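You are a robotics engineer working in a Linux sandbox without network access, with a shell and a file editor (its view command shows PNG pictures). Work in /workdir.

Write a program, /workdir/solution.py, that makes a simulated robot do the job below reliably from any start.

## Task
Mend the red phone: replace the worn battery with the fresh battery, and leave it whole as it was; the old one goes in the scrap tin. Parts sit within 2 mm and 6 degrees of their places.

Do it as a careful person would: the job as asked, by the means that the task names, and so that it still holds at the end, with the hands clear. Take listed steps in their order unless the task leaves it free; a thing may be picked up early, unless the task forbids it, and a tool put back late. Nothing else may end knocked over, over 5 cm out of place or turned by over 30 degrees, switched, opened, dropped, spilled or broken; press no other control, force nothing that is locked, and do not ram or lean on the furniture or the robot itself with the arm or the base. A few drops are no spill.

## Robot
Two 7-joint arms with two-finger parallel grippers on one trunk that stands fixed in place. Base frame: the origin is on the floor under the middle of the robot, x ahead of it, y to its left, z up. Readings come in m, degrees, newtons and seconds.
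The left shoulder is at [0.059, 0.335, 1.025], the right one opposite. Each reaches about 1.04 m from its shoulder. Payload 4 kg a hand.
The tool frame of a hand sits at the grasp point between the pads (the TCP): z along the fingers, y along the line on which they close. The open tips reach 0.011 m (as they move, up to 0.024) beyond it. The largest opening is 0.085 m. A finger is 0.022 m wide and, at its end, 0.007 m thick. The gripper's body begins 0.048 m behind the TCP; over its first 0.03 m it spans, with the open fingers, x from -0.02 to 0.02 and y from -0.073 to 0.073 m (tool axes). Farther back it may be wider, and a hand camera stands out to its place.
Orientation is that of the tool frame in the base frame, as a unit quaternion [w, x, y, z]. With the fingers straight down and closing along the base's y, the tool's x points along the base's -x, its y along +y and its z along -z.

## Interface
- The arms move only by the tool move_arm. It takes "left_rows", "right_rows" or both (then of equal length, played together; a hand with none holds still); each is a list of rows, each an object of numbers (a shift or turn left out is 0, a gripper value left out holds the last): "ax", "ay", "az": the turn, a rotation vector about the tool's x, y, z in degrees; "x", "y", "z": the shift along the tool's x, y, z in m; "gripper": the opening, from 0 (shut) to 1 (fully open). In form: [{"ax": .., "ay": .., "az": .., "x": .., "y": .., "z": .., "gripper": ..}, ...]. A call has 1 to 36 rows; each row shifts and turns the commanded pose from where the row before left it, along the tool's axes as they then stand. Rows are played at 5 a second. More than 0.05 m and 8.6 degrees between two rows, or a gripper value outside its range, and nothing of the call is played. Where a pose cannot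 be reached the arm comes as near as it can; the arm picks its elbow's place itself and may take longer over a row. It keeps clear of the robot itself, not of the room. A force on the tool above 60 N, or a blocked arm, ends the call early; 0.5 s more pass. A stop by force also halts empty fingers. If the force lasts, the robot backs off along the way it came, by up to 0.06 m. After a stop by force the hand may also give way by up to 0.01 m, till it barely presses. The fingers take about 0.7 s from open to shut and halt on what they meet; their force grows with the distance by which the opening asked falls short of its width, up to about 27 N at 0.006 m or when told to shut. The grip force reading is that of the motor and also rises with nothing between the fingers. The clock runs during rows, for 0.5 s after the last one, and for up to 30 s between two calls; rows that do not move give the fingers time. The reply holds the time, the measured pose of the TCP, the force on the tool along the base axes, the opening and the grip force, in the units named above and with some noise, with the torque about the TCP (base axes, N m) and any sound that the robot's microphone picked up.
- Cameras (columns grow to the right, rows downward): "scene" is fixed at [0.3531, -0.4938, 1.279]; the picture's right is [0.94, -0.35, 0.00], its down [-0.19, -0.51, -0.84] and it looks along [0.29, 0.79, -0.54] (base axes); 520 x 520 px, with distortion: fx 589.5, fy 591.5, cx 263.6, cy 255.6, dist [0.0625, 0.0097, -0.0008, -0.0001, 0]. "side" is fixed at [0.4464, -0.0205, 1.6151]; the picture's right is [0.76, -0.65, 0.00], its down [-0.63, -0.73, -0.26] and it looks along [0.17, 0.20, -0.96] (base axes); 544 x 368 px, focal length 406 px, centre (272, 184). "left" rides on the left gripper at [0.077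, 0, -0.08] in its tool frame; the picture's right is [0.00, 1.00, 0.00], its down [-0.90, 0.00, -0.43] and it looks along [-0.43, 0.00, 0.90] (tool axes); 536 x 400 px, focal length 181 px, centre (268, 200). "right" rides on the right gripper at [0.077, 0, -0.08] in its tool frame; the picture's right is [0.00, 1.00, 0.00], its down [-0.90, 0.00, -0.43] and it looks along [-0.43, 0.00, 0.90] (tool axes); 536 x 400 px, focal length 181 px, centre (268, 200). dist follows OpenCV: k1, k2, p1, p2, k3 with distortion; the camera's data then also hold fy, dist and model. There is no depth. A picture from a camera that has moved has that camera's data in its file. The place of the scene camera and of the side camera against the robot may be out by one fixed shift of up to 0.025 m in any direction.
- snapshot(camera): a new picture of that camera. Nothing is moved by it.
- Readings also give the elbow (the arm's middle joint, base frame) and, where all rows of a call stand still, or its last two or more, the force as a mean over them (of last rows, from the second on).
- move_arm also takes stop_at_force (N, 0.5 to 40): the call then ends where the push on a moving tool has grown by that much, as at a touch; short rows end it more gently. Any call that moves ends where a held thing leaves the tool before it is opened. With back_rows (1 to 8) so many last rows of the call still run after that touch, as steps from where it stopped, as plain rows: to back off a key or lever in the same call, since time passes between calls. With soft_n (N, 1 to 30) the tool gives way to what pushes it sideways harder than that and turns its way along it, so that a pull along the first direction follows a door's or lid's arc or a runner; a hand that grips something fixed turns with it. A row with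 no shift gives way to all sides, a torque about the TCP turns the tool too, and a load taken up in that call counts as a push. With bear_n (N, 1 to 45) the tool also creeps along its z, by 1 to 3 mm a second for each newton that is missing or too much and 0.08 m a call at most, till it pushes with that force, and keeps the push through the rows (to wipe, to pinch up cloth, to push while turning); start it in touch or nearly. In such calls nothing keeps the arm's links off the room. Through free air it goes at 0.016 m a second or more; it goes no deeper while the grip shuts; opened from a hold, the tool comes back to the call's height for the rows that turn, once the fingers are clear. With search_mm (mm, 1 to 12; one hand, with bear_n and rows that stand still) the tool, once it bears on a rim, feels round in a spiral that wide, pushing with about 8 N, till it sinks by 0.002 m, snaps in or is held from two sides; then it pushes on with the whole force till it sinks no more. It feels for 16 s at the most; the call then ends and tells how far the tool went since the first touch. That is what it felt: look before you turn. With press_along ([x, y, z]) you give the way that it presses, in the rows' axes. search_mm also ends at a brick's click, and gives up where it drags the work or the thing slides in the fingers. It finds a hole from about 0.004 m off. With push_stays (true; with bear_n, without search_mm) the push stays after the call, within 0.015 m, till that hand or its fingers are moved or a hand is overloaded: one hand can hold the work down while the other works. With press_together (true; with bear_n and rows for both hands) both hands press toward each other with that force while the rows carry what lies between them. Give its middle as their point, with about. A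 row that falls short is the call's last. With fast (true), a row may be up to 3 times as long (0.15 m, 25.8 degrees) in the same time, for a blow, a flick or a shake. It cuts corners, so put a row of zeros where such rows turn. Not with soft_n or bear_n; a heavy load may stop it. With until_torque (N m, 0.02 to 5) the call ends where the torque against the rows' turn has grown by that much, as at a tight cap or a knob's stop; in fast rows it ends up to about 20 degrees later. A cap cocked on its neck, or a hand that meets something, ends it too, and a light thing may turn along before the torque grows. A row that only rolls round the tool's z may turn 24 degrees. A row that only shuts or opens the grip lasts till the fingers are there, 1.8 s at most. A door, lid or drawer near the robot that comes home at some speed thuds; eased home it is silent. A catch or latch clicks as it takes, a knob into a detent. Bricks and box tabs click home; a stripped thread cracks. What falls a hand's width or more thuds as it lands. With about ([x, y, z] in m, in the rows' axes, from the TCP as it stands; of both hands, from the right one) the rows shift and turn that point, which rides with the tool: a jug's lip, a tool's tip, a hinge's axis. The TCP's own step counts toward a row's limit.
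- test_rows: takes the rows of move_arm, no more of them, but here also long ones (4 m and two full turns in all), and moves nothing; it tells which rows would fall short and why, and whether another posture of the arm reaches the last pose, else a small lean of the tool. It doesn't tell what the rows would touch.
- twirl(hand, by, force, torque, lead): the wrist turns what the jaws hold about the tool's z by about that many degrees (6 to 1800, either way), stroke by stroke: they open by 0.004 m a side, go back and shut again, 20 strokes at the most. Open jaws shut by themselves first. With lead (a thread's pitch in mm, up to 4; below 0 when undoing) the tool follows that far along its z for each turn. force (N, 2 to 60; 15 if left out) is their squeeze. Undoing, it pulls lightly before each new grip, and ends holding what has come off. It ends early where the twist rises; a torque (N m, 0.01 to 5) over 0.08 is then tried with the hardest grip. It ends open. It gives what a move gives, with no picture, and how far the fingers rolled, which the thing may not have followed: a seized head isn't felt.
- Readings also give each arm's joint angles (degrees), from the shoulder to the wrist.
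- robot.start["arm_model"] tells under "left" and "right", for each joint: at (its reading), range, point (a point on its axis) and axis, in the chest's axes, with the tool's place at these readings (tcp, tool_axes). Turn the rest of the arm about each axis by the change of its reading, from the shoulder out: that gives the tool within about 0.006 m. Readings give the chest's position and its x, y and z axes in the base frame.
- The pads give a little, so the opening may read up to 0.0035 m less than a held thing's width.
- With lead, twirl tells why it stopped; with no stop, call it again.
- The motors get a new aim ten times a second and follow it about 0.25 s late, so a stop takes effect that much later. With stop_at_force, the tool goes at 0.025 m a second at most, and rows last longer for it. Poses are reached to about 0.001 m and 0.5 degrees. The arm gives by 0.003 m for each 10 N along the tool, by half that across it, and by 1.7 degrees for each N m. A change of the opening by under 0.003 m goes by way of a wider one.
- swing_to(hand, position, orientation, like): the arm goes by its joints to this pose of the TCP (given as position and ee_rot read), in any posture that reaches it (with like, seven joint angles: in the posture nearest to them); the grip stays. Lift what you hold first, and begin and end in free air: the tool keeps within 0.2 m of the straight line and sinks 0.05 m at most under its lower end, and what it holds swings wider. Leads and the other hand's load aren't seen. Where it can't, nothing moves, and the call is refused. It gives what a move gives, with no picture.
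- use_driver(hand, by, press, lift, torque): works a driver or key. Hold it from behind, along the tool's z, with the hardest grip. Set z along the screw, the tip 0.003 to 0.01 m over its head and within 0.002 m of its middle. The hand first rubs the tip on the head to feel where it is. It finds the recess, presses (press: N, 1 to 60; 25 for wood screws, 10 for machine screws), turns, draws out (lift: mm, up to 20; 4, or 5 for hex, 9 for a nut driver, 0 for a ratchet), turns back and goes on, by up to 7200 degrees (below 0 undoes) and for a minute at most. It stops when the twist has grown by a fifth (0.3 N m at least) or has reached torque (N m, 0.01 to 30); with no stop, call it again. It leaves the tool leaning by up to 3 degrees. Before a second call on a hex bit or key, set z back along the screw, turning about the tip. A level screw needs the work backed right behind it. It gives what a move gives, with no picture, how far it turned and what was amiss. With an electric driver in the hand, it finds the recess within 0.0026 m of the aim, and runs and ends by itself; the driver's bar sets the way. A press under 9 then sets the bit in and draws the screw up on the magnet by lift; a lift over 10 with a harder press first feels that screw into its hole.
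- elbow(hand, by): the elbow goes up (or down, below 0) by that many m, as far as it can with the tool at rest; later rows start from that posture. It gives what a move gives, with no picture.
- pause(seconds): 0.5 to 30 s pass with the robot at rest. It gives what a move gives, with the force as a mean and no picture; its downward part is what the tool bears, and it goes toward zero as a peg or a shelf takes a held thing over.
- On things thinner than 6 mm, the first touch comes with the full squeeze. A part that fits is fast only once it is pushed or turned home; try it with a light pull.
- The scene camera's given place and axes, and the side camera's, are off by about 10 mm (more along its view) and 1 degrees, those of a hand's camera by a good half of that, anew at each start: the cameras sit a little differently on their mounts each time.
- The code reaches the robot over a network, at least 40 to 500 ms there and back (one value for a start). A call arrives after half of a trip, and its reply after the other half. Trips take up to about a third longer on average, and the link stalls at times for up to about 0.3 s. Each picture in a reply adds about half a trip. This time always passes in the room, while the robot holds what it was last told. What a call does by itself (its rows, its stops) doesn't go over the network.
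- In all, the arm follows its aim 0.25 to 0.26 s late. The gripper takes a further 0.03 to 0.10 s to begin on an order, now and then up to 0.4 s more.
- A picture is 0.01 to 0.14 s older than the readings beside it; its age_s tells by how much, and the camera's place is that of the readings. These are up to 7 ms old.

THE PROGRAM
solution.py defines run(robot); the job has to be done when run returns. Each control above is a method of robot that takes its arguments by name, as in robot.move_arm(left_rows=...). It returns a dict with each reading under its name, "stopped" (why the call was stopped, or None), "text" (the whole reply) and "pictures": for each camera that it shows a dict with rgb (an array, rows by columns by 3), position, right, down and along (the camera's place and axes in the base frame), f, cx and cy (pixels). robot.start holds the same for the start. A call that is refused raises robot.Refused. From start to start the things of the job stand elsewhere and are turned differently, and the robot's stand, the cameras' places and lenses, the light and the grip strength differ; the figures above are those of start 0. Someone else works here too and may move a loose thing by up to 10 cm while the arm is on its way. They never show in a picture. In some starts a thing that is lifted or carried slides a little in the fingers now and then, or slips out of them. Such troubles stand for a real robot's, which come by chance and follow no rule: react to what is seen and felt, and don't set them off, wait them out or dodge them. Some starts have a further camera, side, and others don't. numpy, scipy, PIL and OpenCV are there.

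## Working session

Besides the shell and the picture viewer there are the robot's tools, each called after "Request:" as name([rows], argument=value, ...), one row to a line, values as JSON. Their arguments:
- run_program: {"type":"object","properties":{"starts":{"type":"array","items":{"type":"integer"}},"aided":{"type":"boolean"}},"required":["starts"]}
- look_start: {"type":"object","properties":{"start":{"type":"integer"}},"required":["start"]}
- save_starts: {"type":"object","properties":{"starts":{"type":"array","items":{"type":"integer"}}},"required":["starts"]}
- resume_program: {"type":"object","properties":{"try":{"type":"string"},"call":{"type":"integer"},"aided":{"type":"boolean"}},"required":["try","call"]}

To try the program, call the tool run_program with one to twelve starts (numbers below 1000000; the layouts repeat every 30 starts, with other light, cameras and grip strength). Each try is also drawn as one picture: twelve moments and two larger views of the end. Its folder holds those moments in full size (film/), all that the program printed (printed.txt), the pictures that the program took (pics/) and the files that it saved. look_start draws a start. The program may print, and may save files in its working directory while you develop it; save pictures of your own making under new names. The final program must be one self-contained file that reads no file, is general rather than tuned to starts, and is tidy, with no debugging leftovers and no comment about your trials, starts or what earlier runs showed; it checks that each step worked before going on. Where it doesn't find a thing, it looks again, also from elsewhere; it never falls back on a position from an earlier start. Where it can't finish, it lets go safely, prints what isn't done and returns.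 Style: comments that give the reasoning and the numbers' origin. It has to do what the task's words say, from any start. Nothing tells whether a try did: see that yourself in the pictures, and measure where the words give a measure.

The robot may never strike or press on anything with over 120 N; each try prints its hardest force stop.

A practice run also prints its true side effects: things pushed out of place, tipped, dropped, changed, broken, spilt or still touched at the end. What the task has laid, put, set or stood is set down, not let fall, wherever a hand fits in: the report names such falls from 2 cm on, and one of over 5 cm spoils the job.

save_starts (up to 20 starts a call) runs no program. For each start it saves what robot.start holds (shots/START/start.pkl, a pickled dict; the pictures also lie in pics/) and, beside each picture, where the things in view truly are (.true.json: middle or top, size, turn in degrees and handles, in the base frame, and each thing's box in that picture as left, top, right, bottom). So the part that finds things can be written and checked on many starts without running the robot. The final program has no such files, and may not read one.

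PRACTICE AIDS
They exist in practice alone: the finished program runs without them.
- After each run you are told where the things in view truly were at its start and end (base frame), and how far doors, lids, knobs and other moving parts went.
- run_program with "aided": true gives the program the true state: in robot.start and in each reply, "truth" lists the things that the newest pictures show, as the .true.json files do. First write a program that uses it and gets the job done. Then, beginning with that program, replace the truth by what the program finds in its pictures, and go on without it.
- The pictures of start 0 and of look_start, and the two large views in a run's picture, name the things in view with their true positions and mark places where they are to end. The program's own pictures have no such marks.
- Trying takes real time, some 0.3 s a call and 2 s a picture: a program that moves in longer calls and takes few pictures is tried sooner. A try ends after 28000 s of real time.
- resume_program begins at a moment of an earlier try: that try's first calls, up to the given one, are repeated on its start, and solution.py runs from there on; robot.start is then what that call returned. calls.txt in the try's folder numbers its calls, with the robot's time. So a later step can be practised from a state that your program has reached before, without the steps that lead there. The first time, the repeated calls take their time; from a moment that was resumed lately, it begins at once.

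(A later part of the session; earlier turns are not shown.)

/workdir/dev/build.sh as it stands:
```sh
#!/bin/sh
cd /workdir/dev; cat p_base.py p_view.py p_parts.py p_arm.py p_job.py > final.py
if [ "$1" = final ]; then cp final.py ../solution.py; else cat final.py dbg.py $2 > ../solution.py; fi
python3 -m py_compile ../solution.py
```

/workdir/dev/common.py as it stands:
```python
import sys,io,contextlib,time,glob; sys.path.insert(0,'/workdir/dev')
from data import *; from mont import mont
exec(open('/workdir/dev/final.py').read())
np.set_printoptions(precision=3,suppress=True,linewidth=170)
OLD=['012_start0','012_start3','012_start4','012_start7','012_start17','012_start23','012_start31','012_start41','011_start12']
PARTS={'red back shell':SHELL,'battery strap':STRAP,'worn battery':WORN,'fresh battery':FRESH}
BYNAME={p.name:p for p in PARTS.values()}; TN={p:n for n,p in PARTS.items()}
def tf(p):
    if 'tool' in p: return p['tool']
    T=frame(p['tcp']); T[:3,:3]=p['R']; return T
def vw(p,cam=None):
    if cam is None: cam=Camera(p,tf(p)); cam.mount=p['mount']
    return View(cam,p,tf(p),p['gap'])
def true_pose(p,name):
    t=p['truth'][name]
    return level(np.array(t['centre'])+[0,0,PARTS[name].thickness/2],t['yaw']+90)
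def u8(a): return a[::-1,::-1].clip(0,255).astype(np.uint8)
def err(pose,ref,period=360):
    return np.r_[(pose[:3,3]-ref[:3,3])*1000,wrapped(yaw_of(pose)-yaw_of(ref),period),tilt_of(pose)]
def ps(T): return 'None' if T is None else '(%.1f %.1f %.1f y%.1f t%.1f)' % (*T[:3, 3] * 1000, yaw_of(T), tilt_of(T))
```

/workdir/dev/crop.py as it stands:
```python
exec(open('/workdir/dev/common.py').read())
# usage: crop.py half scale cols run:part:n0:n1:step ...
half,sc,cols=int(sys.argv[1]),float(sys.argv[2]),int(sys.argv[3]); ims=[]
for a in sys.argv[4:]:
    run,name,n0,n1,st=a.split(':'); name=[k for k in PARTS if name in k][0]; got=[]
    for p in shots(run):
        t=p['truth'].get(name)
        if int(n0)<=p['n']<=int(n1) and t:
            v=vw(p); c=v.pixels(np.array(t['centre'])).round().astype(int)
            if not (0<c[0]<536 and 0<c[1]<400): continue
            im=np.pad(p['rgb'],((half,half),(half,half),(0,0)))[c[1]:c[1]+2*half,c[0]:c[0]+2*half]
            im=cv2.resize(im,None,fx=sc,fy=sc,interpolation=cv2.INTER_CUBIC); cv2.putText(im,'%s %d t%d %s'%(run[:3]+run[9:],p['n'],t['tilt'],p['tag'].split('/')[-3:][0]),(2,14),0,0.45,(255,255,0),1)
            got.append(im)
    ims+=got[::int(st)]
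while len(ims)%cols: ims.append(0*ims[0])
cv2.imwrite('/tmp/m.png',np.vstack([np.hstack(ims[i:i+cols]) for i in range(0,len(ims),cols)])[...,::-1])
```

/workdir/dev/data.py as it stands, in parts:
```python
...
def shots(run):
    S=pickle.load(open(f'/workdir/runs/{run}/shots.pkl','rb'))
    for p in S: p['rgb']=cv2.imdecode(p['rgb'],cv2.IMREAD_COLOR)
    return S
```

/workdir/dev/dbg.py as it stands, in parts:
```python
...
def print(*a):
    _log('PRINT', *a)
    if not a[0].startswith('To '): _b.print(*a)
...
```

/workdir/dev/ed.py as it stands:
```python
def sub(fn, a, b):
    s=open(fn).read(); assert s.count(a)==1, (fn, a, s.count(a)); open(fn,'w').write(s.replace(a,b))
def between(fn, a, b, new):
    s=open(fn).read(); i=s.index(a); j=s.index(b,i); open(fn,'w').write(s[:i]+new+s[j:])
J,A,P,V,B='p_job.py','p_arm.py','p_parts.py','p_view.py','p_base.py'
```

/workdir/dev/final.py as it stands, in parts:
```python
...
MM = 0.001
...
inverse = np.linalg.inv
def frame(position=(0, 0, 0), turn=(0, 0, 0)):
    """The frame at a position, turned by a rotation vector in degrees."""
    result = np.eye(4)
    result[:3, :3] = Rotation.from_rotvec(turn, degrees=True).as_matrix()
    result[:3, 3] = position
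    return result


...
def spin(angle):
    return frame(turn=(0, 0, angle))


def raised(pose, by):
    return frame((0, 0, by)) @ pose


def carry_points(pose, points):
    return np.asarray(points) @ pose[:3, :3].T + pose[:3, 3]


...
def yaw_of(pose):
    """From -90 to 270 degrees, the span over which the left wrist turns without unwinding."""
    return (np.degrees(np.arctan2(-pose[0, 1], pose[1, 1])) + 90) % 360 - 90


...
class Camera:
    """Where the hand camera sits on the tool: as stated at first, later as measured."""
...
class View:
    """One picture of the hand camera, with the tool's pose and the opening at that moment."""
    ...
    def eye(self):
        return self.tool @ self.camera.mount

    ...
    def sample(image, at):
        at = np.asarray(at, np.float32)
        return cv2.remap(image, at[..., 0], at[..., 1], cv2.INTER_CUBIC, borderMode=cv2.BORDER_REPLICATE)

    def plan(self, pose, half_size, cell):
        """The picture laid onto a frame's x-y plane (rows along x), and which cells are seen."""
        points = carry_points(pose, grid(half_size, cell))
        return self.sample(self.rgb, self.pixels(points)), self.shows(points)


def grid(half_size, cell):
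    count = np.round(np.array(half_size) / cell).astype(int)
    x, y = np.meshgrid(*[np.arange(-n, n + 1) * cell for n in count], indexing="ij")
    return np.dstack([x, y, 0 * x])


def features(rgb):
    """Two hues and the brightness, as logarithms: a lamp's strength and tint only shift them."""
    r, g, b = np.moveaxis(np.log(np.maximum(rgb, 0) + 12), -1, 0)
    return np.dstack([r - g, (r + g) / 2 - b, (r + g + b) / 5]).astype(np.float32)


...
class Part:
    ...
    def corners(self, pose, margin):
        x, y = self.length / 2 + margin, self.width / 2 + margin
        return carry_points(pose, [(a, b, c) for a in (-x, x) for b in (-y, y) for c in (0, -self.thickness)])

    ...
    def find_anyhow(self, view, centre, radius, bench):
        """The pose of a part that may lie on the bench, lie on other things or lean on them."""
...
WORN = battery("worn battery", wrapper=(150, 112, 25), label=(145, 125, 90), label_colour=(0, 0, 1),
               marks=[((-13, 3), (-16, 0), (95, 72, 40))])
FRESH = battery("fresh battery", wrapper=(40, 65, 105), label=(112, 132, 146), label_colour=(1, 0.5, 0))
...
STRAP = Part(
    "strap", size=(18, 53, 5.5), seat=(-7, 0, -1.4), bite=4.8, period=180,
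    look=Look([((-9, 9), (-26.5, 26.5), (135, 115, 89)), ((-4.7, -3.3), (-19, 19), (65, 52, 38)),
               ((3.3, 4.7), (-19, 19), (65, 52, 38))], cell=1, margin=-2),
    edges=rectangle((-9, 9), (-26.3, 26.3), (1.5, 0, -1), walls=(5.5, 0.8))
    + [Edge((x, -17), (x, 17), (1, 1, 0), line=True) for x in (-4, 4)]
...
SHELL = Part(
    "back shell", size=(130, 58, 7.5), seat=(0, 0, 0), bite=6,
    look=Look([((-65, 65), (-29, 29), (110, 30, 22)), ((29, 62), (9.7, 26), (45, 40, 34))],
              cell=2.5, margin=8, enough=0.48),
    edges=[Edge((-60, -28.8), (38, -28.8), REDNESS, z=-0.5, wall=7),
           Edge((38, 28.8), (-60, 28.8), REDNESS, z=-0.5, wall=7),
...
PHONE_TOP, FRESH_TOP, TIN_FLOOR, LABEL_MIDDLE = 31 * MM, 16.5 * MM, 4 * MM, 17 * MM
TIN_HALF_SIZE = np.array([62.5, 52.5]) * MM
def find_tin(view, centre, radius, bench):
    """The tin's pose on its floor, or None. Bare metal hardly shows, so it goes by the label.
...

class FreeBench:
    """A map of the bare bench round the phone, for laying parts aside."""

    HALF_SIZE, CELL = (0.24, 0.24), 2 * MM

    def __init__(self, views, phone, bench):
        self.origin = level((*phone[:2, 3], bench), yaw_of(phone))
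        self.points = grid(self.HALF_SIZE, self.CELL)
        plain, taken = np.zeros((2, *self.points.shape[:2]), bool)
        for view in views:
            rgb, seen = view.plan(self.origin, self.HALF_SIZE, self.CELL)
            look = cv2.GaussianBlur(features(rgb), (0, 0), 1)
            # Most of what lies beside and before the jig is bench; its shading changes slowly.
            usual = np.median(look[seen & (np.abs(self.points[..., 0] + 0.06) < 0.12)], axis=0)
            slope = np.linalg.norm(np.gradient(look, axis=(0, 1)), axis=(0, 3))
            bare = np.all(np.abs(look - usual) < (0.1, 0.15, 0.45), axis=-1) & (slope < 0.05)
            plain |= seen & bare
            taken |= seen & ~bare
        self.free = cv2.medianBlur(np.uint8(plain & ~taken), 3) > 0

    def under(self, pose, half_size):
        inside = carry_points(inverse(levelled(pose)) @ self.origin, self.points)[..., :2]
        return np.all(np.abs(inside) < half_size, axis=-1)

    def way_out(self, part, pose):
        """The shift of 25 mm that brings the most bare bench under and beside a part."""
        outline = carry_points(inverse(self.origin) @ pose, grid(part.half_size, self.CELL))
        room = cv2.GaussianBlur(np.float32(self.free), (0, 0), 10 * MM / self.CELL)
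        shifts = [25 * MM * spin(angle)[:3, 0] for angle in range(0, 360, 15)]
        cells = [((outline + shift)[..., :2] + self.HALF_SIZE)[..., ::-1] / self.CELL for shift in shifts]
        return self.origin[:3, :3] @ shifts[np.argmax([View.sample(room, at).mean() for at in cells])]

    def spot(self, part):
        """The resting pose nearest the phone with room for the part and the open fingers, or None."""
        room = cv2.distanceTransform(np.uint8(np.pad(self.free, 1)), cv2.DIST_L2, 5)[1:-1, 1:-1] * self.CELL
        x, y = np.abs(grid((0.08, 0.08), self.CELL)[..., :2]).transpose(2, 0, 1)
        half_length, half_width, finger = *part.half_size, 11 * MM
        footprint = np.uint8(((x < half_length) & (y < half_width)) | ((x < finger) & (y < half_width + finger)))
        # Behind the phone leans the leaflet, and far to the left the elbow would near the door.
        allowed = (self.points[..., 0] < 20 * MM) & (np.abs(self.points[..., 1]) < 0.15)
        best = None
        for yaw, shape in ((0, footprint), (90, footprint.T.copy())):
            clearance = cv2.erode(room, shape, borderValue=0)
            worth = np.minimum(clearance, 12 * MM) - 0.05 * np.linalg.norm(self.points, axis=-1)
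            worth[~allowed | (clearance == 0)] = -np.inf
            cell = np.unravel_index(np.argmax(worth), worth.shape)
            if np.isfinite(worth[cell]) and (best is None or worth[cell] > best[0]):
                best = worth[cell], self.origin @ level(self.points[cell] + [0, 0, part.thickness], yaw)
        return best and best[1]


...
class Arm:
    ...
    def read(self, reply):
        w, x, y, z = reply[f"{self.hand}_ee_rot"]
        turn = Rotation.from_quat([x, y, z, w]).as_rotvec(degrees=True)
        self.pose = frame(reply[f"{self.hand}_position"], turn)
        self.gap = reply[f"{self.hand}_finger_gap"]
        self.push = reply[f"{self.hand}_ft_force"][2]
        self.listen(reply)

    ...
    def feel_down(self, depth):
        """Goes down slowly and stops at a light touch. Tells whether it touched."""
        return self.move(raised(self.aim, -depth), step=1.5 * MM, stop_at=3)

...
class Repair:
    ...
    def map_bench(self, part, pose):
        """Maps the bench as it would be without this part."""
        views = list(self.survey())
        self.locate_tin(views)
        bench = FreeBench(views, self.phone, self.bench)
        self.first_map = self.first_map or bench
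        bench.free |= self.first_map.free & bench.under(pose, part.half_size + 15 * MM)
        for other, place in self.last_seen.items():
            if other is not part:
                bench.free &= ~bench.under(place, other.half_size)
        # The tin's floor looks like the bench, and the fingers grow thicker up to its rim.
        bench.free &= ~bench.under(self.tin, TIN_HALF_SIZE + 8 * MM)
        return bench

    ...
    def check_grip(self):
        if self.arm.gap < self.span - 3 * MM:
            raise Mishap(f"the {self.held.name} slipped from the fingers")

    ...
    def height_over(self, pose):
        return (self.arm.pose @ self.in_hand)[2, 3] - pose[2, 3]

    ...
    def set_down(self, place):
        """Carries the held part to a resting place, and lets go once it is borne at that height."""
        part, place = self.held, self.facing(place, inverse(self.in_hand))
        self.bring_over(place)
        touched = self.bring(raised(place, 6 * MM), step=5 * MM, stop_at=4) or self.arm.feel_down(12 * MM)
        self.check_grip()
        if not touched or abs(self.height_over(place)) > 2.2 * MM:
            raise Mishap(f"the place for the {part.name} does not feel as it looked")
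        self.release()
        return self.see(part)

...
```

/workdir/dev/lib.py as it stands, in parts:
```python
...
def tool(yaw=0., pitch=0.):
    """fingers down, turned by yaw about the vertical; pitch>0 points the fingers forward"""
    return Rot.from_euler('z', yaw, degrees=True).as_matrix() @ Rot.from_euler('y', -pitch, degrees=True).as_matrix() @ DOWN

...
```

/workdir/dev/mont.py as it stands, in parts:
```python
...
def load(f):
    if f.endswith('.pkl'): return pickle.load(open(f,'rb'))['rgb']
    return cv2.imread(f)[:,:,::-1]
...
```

```bash
cd /workdir/dev && cat data.py | head -40; ls ../runs/023_start120/pics | grep png | tr '\n' ' '; cat ../runs/023_start120/pics/043_left.json | head -c 700; head -30 ../runs/024_start120/log.txt | cut -c1-200
```

```text
import pickle,cv2,numpy as np
def shots(run):
    S=pickle.load(open(f'/workdir/runs/{run}/shots.pkl','rb'))
    for p in S: p['rgb']=cv2.imdecode(p['rgb'],cv2.IMREAD_COLOR)
    return S
000_left.png 000_right.png 000_scene.png 000_side.png 005_left.png 008_left.png 010_left.png 020_left.png 022_left.png 024_left.png 027_left.png 029_left.png 032_left.png 034_left.png 037_left.png 039_left.png 043_left.png 050_left.png 055_left.png 057_left.png 060_left.png 062_left.png 073_left.png 076_left.png 078_left.png 080_left.png 090_left.png 093_left.png 095_left.png 097_left.png 107_left.png 110_left.png 112_left.png 114_left.png 124_left.png 126_left.png 129_left.png 131_left.png 140_left.png 143_left.png 145_left.png 147_left.png 157_left.png 159_left.png 161_left.png 163_left.png 172_left.png {"position": [0.6015, 0.0508, 0.8759], "right": [-0.0001, 1.0, -0.0017], "down": [0.9021, 0.0008, 0.4314], "along": [0.4314, -0.0015, -0.9021], "f": 181.0, "cx": 268.0, "cy": 200.0, "age_s": 0.098}   2.6 #1 elbow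 [0.21, 0.4245, 1.4088]
   5.6 #2 elbow [0.2538, 0.3007, 1.3962]
   7.8 #3 elbow [0.2094, 0.2676, 1.4128]
  26.0 #11       move_arm ['stopped in row 20'] [0.6783, 0.0497, 0.7952] [0.4, 0.6, 1.6] 0.0191
  30.0 #13 press_on -0.3 over, latched 0
  44.2 #23 measure_camera True (678.1 49.9 770.7 y0.1 t0.0) bench 0.7397 mount [-3.   1.7  9.3] true(678 50 771.8 y0 t0)
  44.2 #23 == lay_aside back shell () elbow max 0.4245
  51.5 #27 measure from (678.1 49.9 770.7 y0.1 t0.0) -> (678.2 50.2 770.7 y0.2 t0.0)true(678 50 771.8 y0 t0)
  57.8 #31 locate_tin (593.7 208.8 743.7 y10.0 t0.0) {'top': [0.594, 0.21, 0.744], 'yaw': -79.0}
  57.8 #31 spot (528.1 65.7 747.2 y90.1 t0.0)
  70.0 #37 reach_round True span 58 goal (678.2 50.2 784.2 y0.2 t0.0) deeper 0.3 F -0.3
  72.4 #38 set_gap 58.0 at (678.2 50.0 784.3 y0.1 t0.1) tips 764.8 F [-0.5, 0.9, -0.4]
  74.7 #39       move_arm ['heard: pop'] [0.6778, 0.0503, 0.7944] [0.2, -0.4, 0.2] 0.058
  76.1 #41 measure_grip (678.3 50.2 786.9 y0.1 t0.0) true(678 50 787.8 y0 t0) hand [-0.2 -0.  14. ]
  82.3 #44 measure_grip (528.5 66.0 786.0 y89.9 t0.0) true(528 66 786.8 y90 t0) hand [ 0.   0.1 15.5]
  87.1 #46       move_arm ['stopped in row 8 '] [0.5279, 0.0656, 0.7621] [-0.5, 0.2, 0.4] 0.058
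  87.1 #46 height_over -0.6 at (527.8 65.6 746.6 y90.3 t0.0) F 0.4
  88.7 #47 set_gap 66.2 at (528.0 65.6 762.1 y90.3 t0.0) tips 744.7 F [0.2, 0.7, -0.2]
  92.5 #50 see (528.1 65.5 746.6 y90.4 t0.7)true(528 65 747.8 y90 t0)
  92.5 #50 == lay_aside strap () elbow max 0.4245
  98.6 #54 measure from (671.1 49.9 769.3 y0.1 t0.0) -> (671.0 50.2 769.3 y-0.0 t0.0)true(671 50 769.8 y0 t0)
 104.9 #58 locate_tin (593.7 208.8 743.7 y10.0 t0.0) {'top': [0.594, 0.21, 0.744], 'yaw': -79.0}
 104.9 #58 spot (678.0 119.9 745.2 y90.1 t0.0)
 114.0 #62 reach_round True span 53 goal (671.0 50.2 785.0 y-0.0 t0.0) deeper 0.3 F 0.4
 116.4 #63 set_gap 52.7 at (671.7 50.0 785.1 y-0.2 t0.1) tips 764.5 F [-0.2, -0.3, -0.1]
 118.7 #64       move_arm ['heard: pop'] [0.6714, 0.0501, 0.7949] [-0.2, 0.3, 0.0] 0.0527
 120.1 #66 measure_grip (671.0 49.1 784.3 y-0.6 t0.0) true(671 49 785.8 y0 t0) hand [ 0.2  0.2 16.7]
 125.7 #69 measure_grip (678.1 119.6 785.8 y90.9 t0.0) true(678 119 786.8 y91 t0) hand [ 0.2 -0.  16.7]
 130.7 #71       move_arm ['stopped in row 8 '] [0.6783, 0.1196, 0.7614] [0.2, -0.3, 1.1] 0.0527
 130.7 #71 height_over -0.5 at (678.3 119.4 744.7 y90.4 t0.0) F 1.1
```

```bash
cd /workdir/dev && cat >> common.py <<'EOF'
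import json
def from_pics(run, ref_run, numbers):
    """Views from a run's saved pictures, with the mount measured in a logged run of the same start."""
    ref = shots(ref_run)[-1]; cam = Camera(ref, tf(ref)); cam.mount = ref['mount']; out = []
    for n in numbers:
        j = json.load(open(f'/workdir/runs/{run}/pics/{n:03d}_left.json')); j['rgb'] = cv2.imread(f'/workdir/runs/{run}/pics/{n:03d}_left.png')[..., ::-1].copy()
        pose = frame(j['position']); pose[:3, :3] = Rotation.from_matrix(np.array([j['right'], j['down'], j['along']]).T).as_matrix()
        out.append(View(cam, j, pose @ inverse(ref['stated']), 0.085))
    return out, ref
EOF
cat > t1.py <<'EOF'
exec(open('/workdir/dev/common.py').read())
ns=[55,57,60,62,73,76,78,80]
V,ref=from_pics('023_start120','024_start120',ns)
for n,v in zip(ns,V): print(n,ps(v.tool), ps(SHELL.find_anyhow(v,v.tool[:3,3],0.15,0.74)))
cv2.imwrite('/tmp/m.png',np.vstack([np.hstack([v.rgb for v in V[i:i+2]]) for i in (0,2)]).astype(np.uint8)[...,::-1])
EOF
python3 t1.py
```

```text
55 (546.9 62.4 836.8 y60.0 t0.2) (566.3 72.7 761.8 y1.3 t12.4)
57 (565.9 73.1 812.1 y0.0 t0.1) (565.3 72.0 762.0 y1.3 t12.7)
60 (518.2 169.8 880.7 y-0.0 t20.4) (578.6 66.2 751.2 y0.0 t13.9)
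62 (567.1 -10.5 929.9 y-0.0 t20.4) (565.1 72.9 761.8 y1.0 t12.8)
73 (553.1 93.5 811.7 y59.9 t0.2) (565.9 72.9 761.0 y1.4 t12.4)
76 (564.2 73.3 810.4 y0.2 t0.2) (565.1 72.6 761.8 y1.2 t12.6)
78 (517.1 169.8 881.3 y-0.1 t19.9) (578.6 66.8 751.4 y0.1 t13.9)
80 (568.0 -9.8 929.7 y-0.0 t20.2) (565.2 73.6 761.8 y1.2 t12.6)
```

View /tmp/m.png

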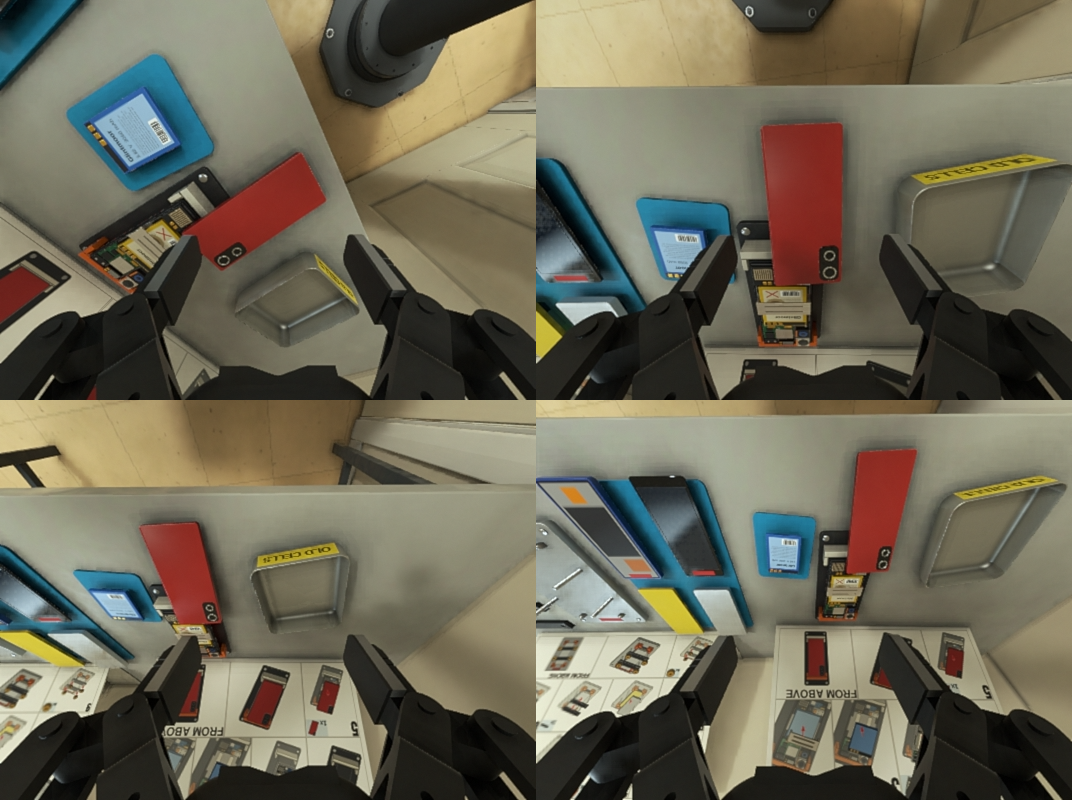

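```bash
cd /workdir/dev && cat > t1.py <<'EOF'
exec(open('/workdir/dev/common.py').read())
V,ref=from_pics('023_start120','024_start120',[37,39,60,62,57])
print([ps(v.tool) for v in V])
ph,bench=ref['phone'],ref['bench']
first=FreeBench(V[:2],ph,bench); now=FreeBench(V[2:4],ph,bench); raw=now.free.copy()
pose=SHELL.find_anyhow(V[4],V[4].tool[:3,3],0.15,0.74)
tin=find_tin(V[2],ph[:3,3]+(-0.09,0.1,0),0.22,bench)
now.free|=first.free&now.under(pose,SHELL.half_size+15*MM)
now.free&=~now.under(tin,TIN_HALF_SIZE+8*MM)
print(ps(now.spot(SHELL)), ps(first.spot(SHELL)))
ims=[u8(v.plan(first.origin,first.HALF_SIZE,first.CELL)[0]) for v in V[:4]]
ms=[u8(np.dstack([m*255]*3)) for m in (first.free,raw,now.free,now.free)]
cv2.imwrite('/tmp/m.png',cv2.resize(np.vstack([np.hstack(ims),np.hstack(ms)]),None,fx=1.3,fy=1.3)[...,::-1])
EOF
python3 t1.py
```

```text
['(518.2 169.7 880.0 y0.2 t19.9)', '(567.6 -9.9 931.3 y0.2 t19.9)', '(518.2 169.8 880.7 y-0.0 t20.4)', '(567.1 -10.5 929.9 y-0.0 t20.4)', '(565.9 73.1 812.1 y0.0 t0.1)']
None (530.1 73.7 747.2 y90.1 t0.0)
```

View /tmp/m.png

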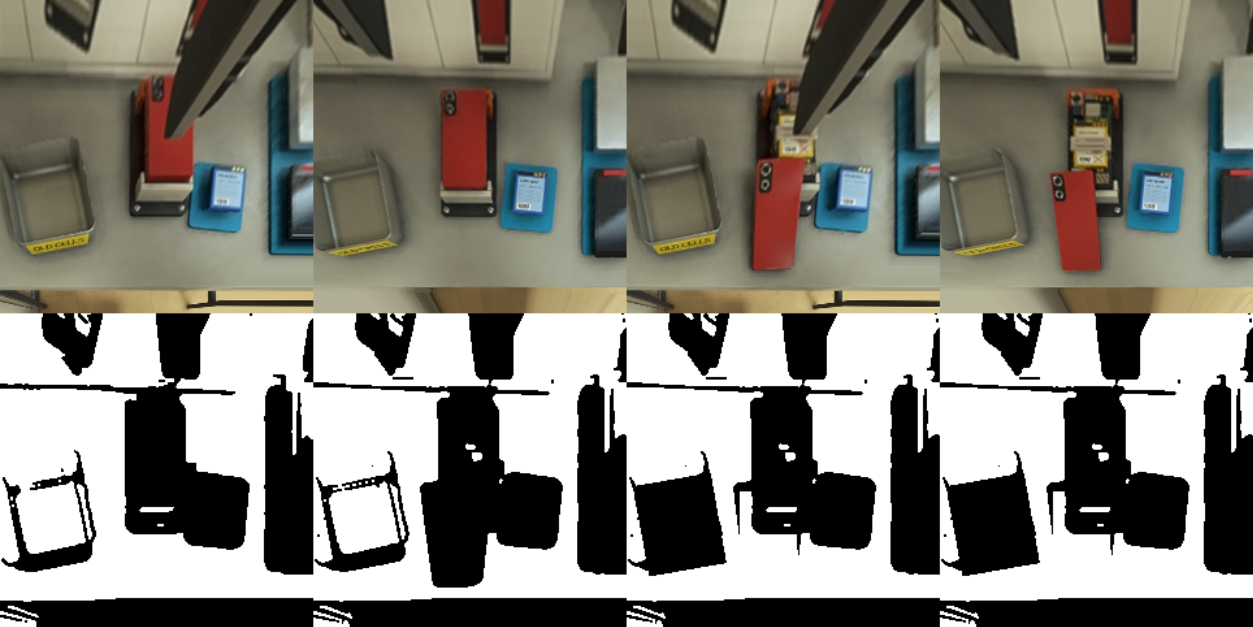

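```bash
cd /workdir/dev && python3 - <<'EOF'
from ed import *
between(P,'class FreeBench:','    def under(self, pose, half_size):','''class FreeBench:
    """A map of the bare bench round the phone, for laying a part aside.

    The part's own `corners` are given: what lies under or behind it is taken from an earlier map.
    """

    HALF_SIZE, CELL = (0.24, 0.24), 2 * MM

    def __init__(self, views, origin, corners, earlier):
        self.origin, self.points = origin, grid(self.HALF_SIZE, self.CELL)
        plain, taken = np.zeros((2, *self.points.shape[:2]), bool)
        for view in views:
            rgb, seen = view.plan(origin, self.HALF_SIZE, self.CELL)
            seen &= ~self.behind(view, corners)
            look = cv2.GaussianBlur(features(rgb), (0, 0), 1)
            # Most of what lies beside and before the jig is bench; its shading changes slowly.
            usual = np.median(look[seen & (np.abs(self.points[..., 0] + 0.06) < 0.12)], axis=0)
            slope = np.linalg.norm(np.gradient(look, axis=(0, 1)), axis=(0, 3))
            bare = np.all(np.abs(look - usual) < (0.1, 0.15, 0.45), axis=-1) & (slope < 0.05)
            plain |= seen & bare
            taken |= seen & ~bare
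        if earlier is not None:
            plain |= earlier.bare
        self.bare = cv2.medianBlur(np.uint8(plain & ~taken), 3) > 0
        self.free = self.bare.copy()

    def cells(self, points):
        """The (column, row) of the map under each point."""
        return (carry_points(inverse(self.origin), points)[..., :2] + self.HALF_SIZE)[..., ::-1] / self.CELL

    def behind(self, view, corners):
        """The cells that a box hides in a view, or shades from above."""
        rays = corners - view.eye[:3, 3]
        cast = corners + rays * (self.origin[2, 3] - corners[:, 2:]) / rays[:, 2:]
        outline = cv2.convexHull(np.int32(self.cells(np.r_[corners, cast]).round()))
        return cv2.fillConvexPoly(np.zeros(self.points.shape[:2], np.uint8), outline, 1) > 0

''')
between(P,'        outline = carry_points(inverse(self.origin) @ pose','    def spot(self, part):','''        outline = carry_points(pose, grid(part.half_size, self.CELL))
        room = cv2.GaussianBlur(np.float32(self.free), (0, 0), 10 * MM / self.CELL)
        shifts = [25 * MM * spin(angle)[:3, 0] for angle in range(0, 360, 15)]
        return max(shifts, key=lambda shift: View.sample(room, self.cells(outline + shift)).mean())

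''')
sub(P,'(self.points[..., 0] < 20 * MM)','(self.points[..., 0] < 35 * MM)')
sub(J,'''        bench = FreeBench(views, self.phone, self.bench)
        self.first_map = self.first_map or bench
        bench.free |= self.first_map.free & bench.under(pose, part.half_size + 15 * MM)
''','''        bench = FreeBench(views, raised(self.phone, -PHONE_TOP), part.corners(pose, 12 * MM), self.first_map)
        self.first_map = self.first_map or bench
''')
sub(J,'''or self.arm.feel_down(12 * MM)
        self.check_grip()
        if not touched or abs(self.height_over(place)) > 2.2 * MM:''','''or self.arm.feel_down(14 * MM)
        self.check_grip()
        # One view tells a held part's height to 5 mm at worst; a touch higher up is an obstacle.
        if not touched or self.height_over(place) > 6 * MM:''')
EOF
./build.sh dev; cat > t1.py <<'EOF'
exec(open('/workdir/dev/common.py').read())
V,ref=from_pics('023_start120','024_start120',[37,39,60,62,57])
ph,bench=ref['phone'],ref['bench']; o=raised(ph,-PHONE_TOP)
pose=SHELL.find_anyhow(V[4],V[4].tool[:3,3],0.15,0.74)
first=FreeBench(V[:2],o,SHELL.corners(ph,12*MM),None); now=FreeBench(V[2:4],o,SHELL.corners(pose,12*MM),first); raw=now.free.copy()
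tin=find_tin(V[2],ph[:3,3]+(-0.09,0.1,0),0.22,bench)
for m in (first,now): m.free&=~m.under(tin,TIN_HALF_SIZE+8*MM)
print(ps(now.spot(SHELL)), ps(first.spot(SHELL)), now.way_out(SHELL,pose))
ims=[u8(v.plan(first.origin,first.HALF_SIZE,first.CELL)[0]) for v in V[:4]]
ms=[u8(np.dstack([m*255]*3)) for m in (first.free,raw,now.free,now.behind(V[2],SHELL.corners(pose,12*MM)))]
cv2.imwrite('/tmp/m.png',cv2.resize(np.vstack([np.hstack(ims),np.hstack(ms)]),None,fx=1.3,fy=1.3)[...,::-1])
EOF
python3 t1.py
```

```text
(528.1 65.7 747.2 y90.1 t0.0) (528.1 65.7 747.2 y90.1 t0.0) [-0.012  0.022  0.   ]
```

View /tmp/m.png

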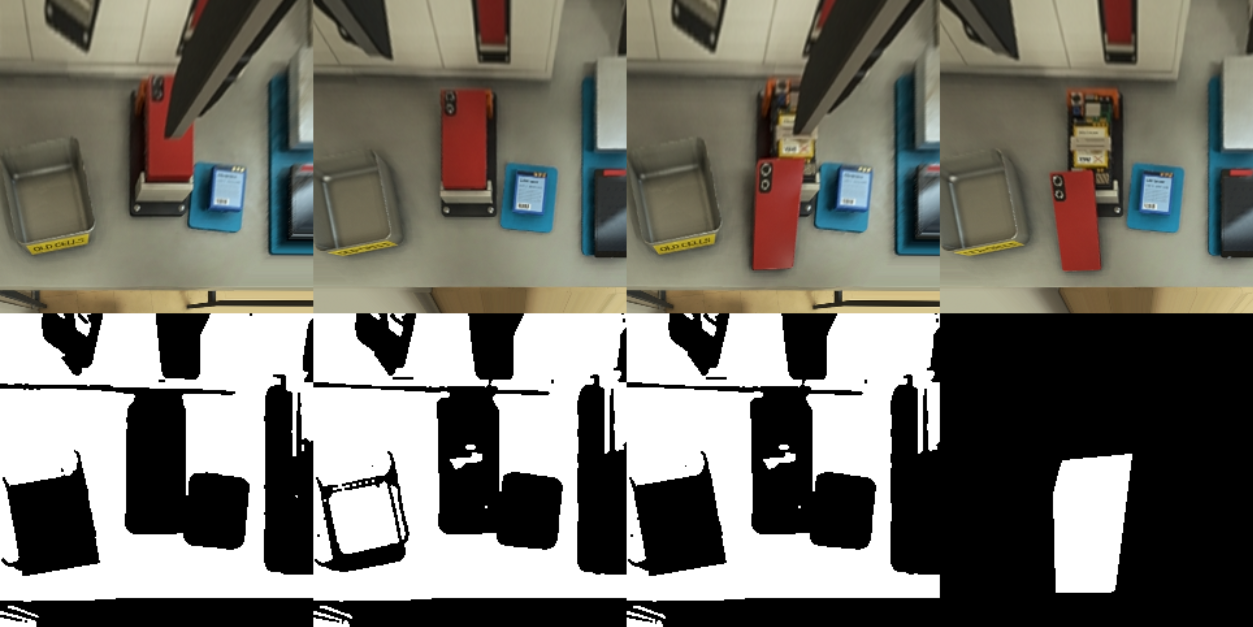

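```bash
cd /workdir/dev && cat > t2.py <<'EOF'
exec(open('/workdir/dev/common.py').read())
import os
seen=set()
for f in sorted(glob.glob('/workdir/runs/0[12]*/shots.pkl'),reverse=True):
    run=f.split('/')[-2]; lay=int(run.split('start')[1])%30
    if lay in seen: continue
    S=[p for p in shots(run) if 'survey' in p.get('tag','')]
    if len(S)<2: continue
    seen.add(lay); p=S[0]; V=[vw(q) for q in S[:2]]; ph,bench=p['phone'],p['bench']
    m=FreeBench(V,raised(ph,-PHONE_TOP),SHELL.corners(ph,12*MM),None)
    tin=[find_tin(v,ph[:3,3]+(-0.09,0.1,0),0.22,bench) for v in V]; tin=[t for t in tin if t is not None][0]
    m.free&=~m.under(tin,TIN_HALF_SIZE+8*MM); out=[]
    for part in (SHELL,STRAP,FRESH,WORN):
        s=m.spot(part)
        if s is None: out.append('None'); continue
        c=max([k for k in range(0,16,2) if m.free[m.under(s,part.half_size+k*MM)].all()],default=-1)
        out.append('%4.0f %4.0f y%2.0f c%2d'%(*((s-ph)[:2,3]*1000),yaw_of(s),c))
        if part in (SHELL,STRAP): m.free&=~m.under(s,part.half_size+2*MM)
    print(lay,run,' | '.join(out))
EOF
python3 t2.py
```

```text
0 024_start120 -150   16 y90 c 4 |   -0   68 y90 c12 |   34  -88 y 0 c 8 |   34  -88 y 0 c 8
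3 022_start3 -106  -94 y 0 c10 |   -0   68 y90 c12 | -136   -0 y 0 c10 | -136   -0 y 0 c10
28 022_start28 -146   -1 y90 c14 |  -56   70 y90 c12 | -107  113 y 0 c10 | -107  113 y 0 c10
24 022_start24 -148    4 y90 c 8 |  -52   70 y90 c12 | -138  110 y90 c 8 | -138  110 y90 c 8
21 022_start21 -146    4 y90 c14 |    0   66 y90 c10 | -126 -106 y-0 c10 | -126 -106 y-0 c10
2 022_start2 -146   -0 y90 c14 | -102  114 y 0 c12 | -142 -106 y90 c 8 | -142 -106 y90 c 8
14 022_start14 -148   -6 y90 c10 |  -90  -98 y 0 c12 | -140 -116 y 0 c10 | -140 -116 y 0 c10
1 022_start1  -86 -100 y 0 c10 | -118  -10 y 0 c12 | -162   -0 y 0 c 2 | -162   -0 y 0 c 2
27 021_start27 -144   20 y90 c 6 |   -0   68 y90 c12 |   30  -86 y90 c10 |   30  -86 y90 c10
26 021_start26 -146   -0 y90 c14 |  -60  100 y 0 c12 |  -84 -100 y 0 c10 |  -84 -100 y 0 c10
25 021_start25 -146    6 y90 c14 |    2   68 y90 c12 |  -96 -100 y-0 c10 |  -96 -100 y-0 c10
22 021_start22 -146   -1 y90 c14 |  -85  -96 y 0 c12 | -105  105 y90 c 8 | -105  105 y90 c 8
19 021_start19 -148    0 y90 c14 |   20   68 y90 c12 | -136  106 y90 c10 | -136  106 y90 c10
20 020_start110 -114  -88 y 0 c10 |  -76   70 y90 c12 | -138   -0 y 0 c 8 | -138   -0 y 0 c 8
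18 020_start108 -148   23 y90 c 8 |  -58   70 y90 c12 |   34 -106 y-0 c 6 |   34 -106 y-0 c 6
17 020_start107 -112  -90 y 0 c10 | -120   -2 y 0 c12 | -158   60 y 0 c 8 | -158   60 y 0 c 8
16 020_start106 -148  -23 y90 c 6 |   30  -94 y-0 c12 | -148 -127 y90 c 8 | -148 -127 y90 c 8
15 020_start105 -146   15 y90 c 8 |  -20   68 y90 c12 |  -97  123 y-0 c10 |  -97  123 y-0 c10
13 020_start103 -146   -0 y90 c14 |    6   68 y90 c12 | -118 -106 y90 c 8 | -118 -106 y90 c 8
12 020_start102  -74  -98 y 0 c10 |   -0   68 y90 c12 | -136   -0 y 0 c 8 | -136   -0 y 0 c 8
11 020_start101 -148   -0 y90 c12 | -100 -112 y 0 c12 | -148  106 y90 c 8 | -148  106 y90 c 8
10 020_start100 -148    0 y90 c14 |  -40   70 y90 c12 |  -90 -100 y-0 c10 |  -90 -100 y-0 c10
9 017_start9 -148   -0 y90 c14 |    2   68 y90 c12 | -136 -110 y 0 c 8 | -136 -110 y 0 c 8
8 017_start8 -148   -2 y90 c 8 |  -82  -98 y-0 c12 | -132 -112 y-0 c10 | -132 -112 y-0 c10
7 017_start7 -146   21 y90 c14 | -128  -93 y 0 c12 | -151  127 y90 c 8 | -151  127 y90 c 8
6 017_start6  -98  -98 y-0 c10 |  -22   68 y90 c12 |  -98   86 y90 c10 |  -98   86 y90 c10
5 017_start5 -146    0 y90 c12 |  -40   74 y90 c12 | -138  110 y-0 c10 | -138  110 y-0 c10
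4 016_start4 -113   89 y 0 c 8 | -120   -1 y 0 c12 | -103  -91 y 0 c 8 | -103  -91 y 0 c 8Traceback (most recent call last):
  File "/workdir/dev/t2.py", line 9, in <module>
    seen.add(lay); p=S[0]; V=[vw(q) for q in S[:2]]; ph,bench=p['phone'],p['bench']
                              ~~^^^
  File "<string>", line 12, in vw
KeyError: 'mount'
```

```bash
cd /workdir/dev && cat > mkset.py <<'EOF'
exec(open('/workdir/dev/common.py').read())
out=[]
for f in sorted(glob.glob('/workdir/runs/0[12]*/shots.pkl')):
    run=f.split('/')[-2]
    S=pickle.load(open(f,'rb'))
    for p in S:
        if not p.get('part') or p.get('held') or 'tool' not in p: continue
        t=p['truth'].get(TN[BYNAME[p['part']]])
        if t and t['tilt']>8: p['run']=run; out.append(p)
pickle.dump(out,open('tilted.pkl','wb'))
from collections import Counter
for k,n in Counter((p['run'],p['part'],p['truth'][TN[BYNAME[p['part']]]]['tilt'],tuple(p['truth'][TN[BYNAME[p['part']]]]['centre'])) for p in out).items():
    if k[1]=='strap' or k[2]>60: print(k,n)
print(len(out))
EOF
python3 mkset.py
```

```text
('018_start14', 'strap', 27, (0.613, 0.149, 0.77)) 8
('018_start18', 'strap', 180, (0.656, 0.161, 0.743)) 14
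('019_start14', 'strap', 36, (0.649, 0.115, 0.758)) 6
('019_start14', 'strap', 35, (0.649, 0.114, 0.758)) 4
('019_start14', 'strap', 34, (0.648, 0.114, 0.757)) 24
('019_start14', 'strap', 34, (0.648, 0.113, 0.757)) 9
('019_start19', 'strap', 34, (0.67, 0.135, 0.757)) 8
('019_start19', 'strap', 35, (0.671, 0.134, 0.758)) 12
('019_start19', 'strap', 36, (0.671, 0.134, 0.758)) 8
('019_start19', 'strap', 36, (0.671, 0.133, 0.758)) 4
('019_start19', 'strap', 36, (0.672, 0.133, 0.758)) 5
('019_start19', 'strap', 35, (0.672, 0.134, 0.758)) 12
('019_start22', 'strap', 158, (0.649, 0.03, 0.753)) 14
('021_start14', 'strap', 34, (0.658, 0.113, 0.757)) 9
('021_start14', 'strap', 34, (0.658, 0.114, 0.758)) 9
('021_start14', 'strap', 146, (0.644, 0.106, 0.758)) 14
('021_start21', 'strap', 35, (0.67, 0.135, 0.758)) 15
('021_start21', 'strap', 180, (0.677, 0.179, 0.743)) 14
('021_start24', 'strap', 35, (0.651, 0.138, 0.758)) 80
('022_start14', 'strap', 38, (0.651, 0.116, 0.759)) 9
('022_start14', 'strap', 38, (0.651, 0.116, 0.758)) 1
('022_start14', 'worn battery', 127, (0.664, 0.209, 0.759)) 16
('022_start2', 'strap', 36, (0.66, 0.135, 0.758)) 14
('022_start2', 'strap', 36, (0.661, 0.134, 0.758)) 35
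('022_start28', 'strap', 34, (0.688, 0.188, 0.757)) 13
('022_start28', 'strap', 36, (0.688, 0.187, 0.758)) 14
('022_start28', 'fresh battery', 180, (0.671, 0.223, 0.748)) 15
('022_start3', 'strap', 36, (0.685, 0.235, 0.758)) 9
771
```

```bash
cd /workdir/dev && python3 crop.py 45 2.2 6 022_start2:strap:0:400:3 021_start24:strap:0:400:14 && grep -n -E "measure|PRINT|DROP|reach_round" ../runs/022_start2/log.txt | cut -c1-170 | tail -50
```

```text
14:  91.2 #41 measure_grip (678.6 100.7 786.4 y-0.1 t0.0) true(679 101 787.8 y0 t0) hand [ 0.7 -0.3 14.3]
15:  91.2 #41 DROP back shell at [0.6204, 0.1005, 0.8015] [([0.678, 0.096, 0.77], -88.0, 6)]
17:  94.6 #42 PRINT To take off the back shell: the back shell slipped from the fingers.
20: 103.3 #47 measure from (619.7 100.3 787.2 y-0.1 t0.0) -> Nonetrue(678 96 773.8 y2 t6)
21: 114.9 #53 measure from (677.8 95.7 772.9 y1.7 t4.8) -> (677.6 96.0 773.6 y1.8 t3.7)true(678 96 773.8 y2 t6)
24: 136.4 #65 reach_round True span 58 goal (677.6 95.2 787.0 y1.8 t3.7) deeper -0.0 F 0.7
26: 142.6 #69 measure_grip (677.6 95.7 788.6 y1.3 t6.9) true(678 97 789.8 y1 t5) hand [ 0.2 -0.4 13.7]
27: 150.0 #73 measure_grip (530.9 100.0 788.1 y90.1 t0.0) true(531 100 788.8 y90 t2) hand [-0.2 -0.2 13.8]
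33: 166.6 #83 measure from (671.1 99.9 769.2 y0.0 t0.0) -> (671.0 99.8 769.2 y0.2 t0.0)true(671 100 769.8 y0 t0)
36: 182.6 #91 reach_round True span 53 goal (671.0 99.8 785.0 y0.2 t0.0) deeper 0.4 F -0.1
39: 188.8 #95 measure_grip (671.6 100.3 783.8 y0.2 t0.0) true(672 101 784.8 y0 t0) hand [ 0.6 -0.2 16.1]
40: 191.4 #97 measure_grip (576.5 220.2 786.0 y-0.0 t0.0) true(577 220 786.8 y0 t0) hand [ 0.7 -0.1 16.2]
47: 212.7 #109 measure from (671.1 99.9 767.9 y0.0 t0.0) -> (671.4 99.9 767.9 y0.0 t0.0)true(671 100 768.2 y0 t0)
48: 226.2 #117 reach_round True span 45 goal (671.4 99.9 785.7 y0.0 t0.0) deeper -0.3 F -0.2
51: 232.2 #121 measure_grip (671.7 99.1 783.1 y0.0 t0.0) true(671 99 784.2 y0 t0) hand [ 0.  -0.1 19.3]
52: 234.6 #123 measure_grip (682.1 228.5 783.7 y0.0 t0.0) true(682 229 785.2 y0 t0) hand [ 0.  -0.1 19.3]
54: 239.1 #125 PRINT To put the worn battery in the scrap tin: the worn battery slipped from the fingers.
58: 254.2 #133 measure from (681.4 228.6 751.8 y0.0 t0.0) -> (680.5 228.4 746.9 y0.2 t0.0)true(680 228 748.2 y0 t0)
60: 267.4 #139 measure from (636.7 -9.7 754.4 y6.4 t0.3) -> (637.0 -8.9 754.8 y6.5 t0.0)true(636 -9 756.2 y7 t0)
61: 278.4 #145 reach_round True span 45 goal (637.0 -8.9 772.6 y6.5 t0.0) deeper 0.4 F -0.3
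63: 284.8 #149 measure_grip (637.3 -8.5 784.5 y6.7 t0.0) true(637 -8 785.2 y7 t0) hand [-0.3 -0.1 17.1]
64: 284.8 #149 DROP fresh battery at [0.6706, 0.1013, 0.8016] [([0.666, 0.085, 0.77], -89.0, 6)]
66: 288.7 #150 PRINT To put in the fresh battery: the fresh battery slipped from the fingers.
69: 297.2 #155 measure from (670.9 101.2 784.5 y-0.1 t0.0) -> (666.8 84.6 770.7 y1.4 t6.6)true(666 85 772.2 y1 t6)
70: 304.3 #159 reach_round True span 45 goal (667.3 85.9 789.0 y1.4 t4.7) deeper -0.1 F 0.4
72: 310.3 #163 measure_grip (666.0 83.5 787.5 y1.4 t6.5) true(665 84 789.2 y1 t6) hand [ 0.5 -0.1 18.6]
73: 311.8 #165 measure_grip (670.5 100.0 783.8 y-0.1 t0.0) true(670 100 785.2 y0 t1) hand [ 0.5 -0.1 18.6]
74: 313.7 #167 measure_grip (670.4 100.1 777.1 y-0.1 t0.0) true(670 100 778.2 y0 t1) hand [ 0.5 -0.1 18.6]
82: 341.2 #183 measure from (575.3 219.8 745.0 y-0.0 t0.0) -> (575.6 220.0 744.7 y0.1 t0.0)true(576 220 745.8 y0 t0)
83: 349.7 #187 reach_round True span 53 goal (575.6 220.0 760.4 y0.1 t0.0) deeper -0.0 F 0.9
85: 356.4 #191 measure_grip (576.5 220.5 785.2 y-0.2 t0.0) true(576 221 785.8 y0 t0) hand [-0.5 -0.  15.5]
86: 356.4 #191 DROP strap at [0.6695, 0.099, 0.8003] [([0.66, 0.135, 0.758], -96.0, 36)]
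88: 361.0 #192 PRINT To put on the strap: the strap slipped from the fingers.
91: 369.6 #197 measure from (670.0 99.0 784.8 y-0.2 t0.0) -> Nonetrue(660 135 760.8 y-6 t36)
92: 387.4 #205 measure from (662.1 140.8 753.2 y12.3 t1.1) -> Nonetrue(660 135 760.8 y-6 t36)
93: 414.3 #213 measure from (659.3 132.8 760.0 y-4.1 t41.3) -> (660.3 136.3 759.2 y-6.2 t35.6)true(660 135 760.8 y-6 t36)
97: 434.8 #221 reach_round False span 18 goal (661.0 142.8 781.4 y83.8 t17.6) deeper -3.4 F 0.4
98: 443.6 #226 reach_round True span 18 goal (661.9 151.4 775.2 y83.8 t17.6) deeper 0.4 F -0.1
100: 450.2 #230 measure_grip (661.0 137.9 798.1 y-6.3 t34.5) true(661 136 801.8 y-6 t36) hand [ 8.2 -0.1 21.3]
101: 453.0 #232 measure_grip (575.7 221.6 783.1 y-0.0 t0.0) true(576 218 786.8 y0 t2) hand [ 7.  -0.  23.6]
104: 458.5 #234 PRINT To put on the strap: the place for the strap does not feel as it looked.
108: 483.3 #245 measure from (661.4 136.9 754.9 y-6.5 t0.0) -> Nonetrue(661 134 760.8 y-6 t36)
109: 505.3 #253 measure from (669.3 134.8 743.2 y13.7 t3.4) -> Nonetrue(661 134 760.8 y-6 t36)
110: 525.9 #259 measure from (661.7 133.5 761.9 y174.2 t40.8) -> Nonetrue(661 134 760.8 y-6 t36)
111: 544.4 #265 measure from (655.0 134.3 746.9 y157.6 t4.1) -> Nonetrue(661 134 760.8 y-6 t36)
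112: 577.4 #275 measure from (662.5 132.9 756.2 y5.4 t7.9) -> Nonetrue(661 134 760.8 y-6 t36)
113: 598.6 #283 measure from (680.1 132.9 740.9 y28.9 t4.9) -> Nonetrue(661 134 760.8 y-6 t36)
114: 650.0 #295 measure from (660.5 139.4 763.3 y0.3 t2.4) -> Nonetrue(661 134 760.8 y-6 t36)
115: 681.9 #305 measure from (661.1 140.8 758.1 y3.1 t2.4) -> Nonetrue(661 134 760.8 y-6 t36)
116: 685.7 #307 PRINT Stopped: the strap is not to be seen. Not done: put on the strap; put on the back shell.
```

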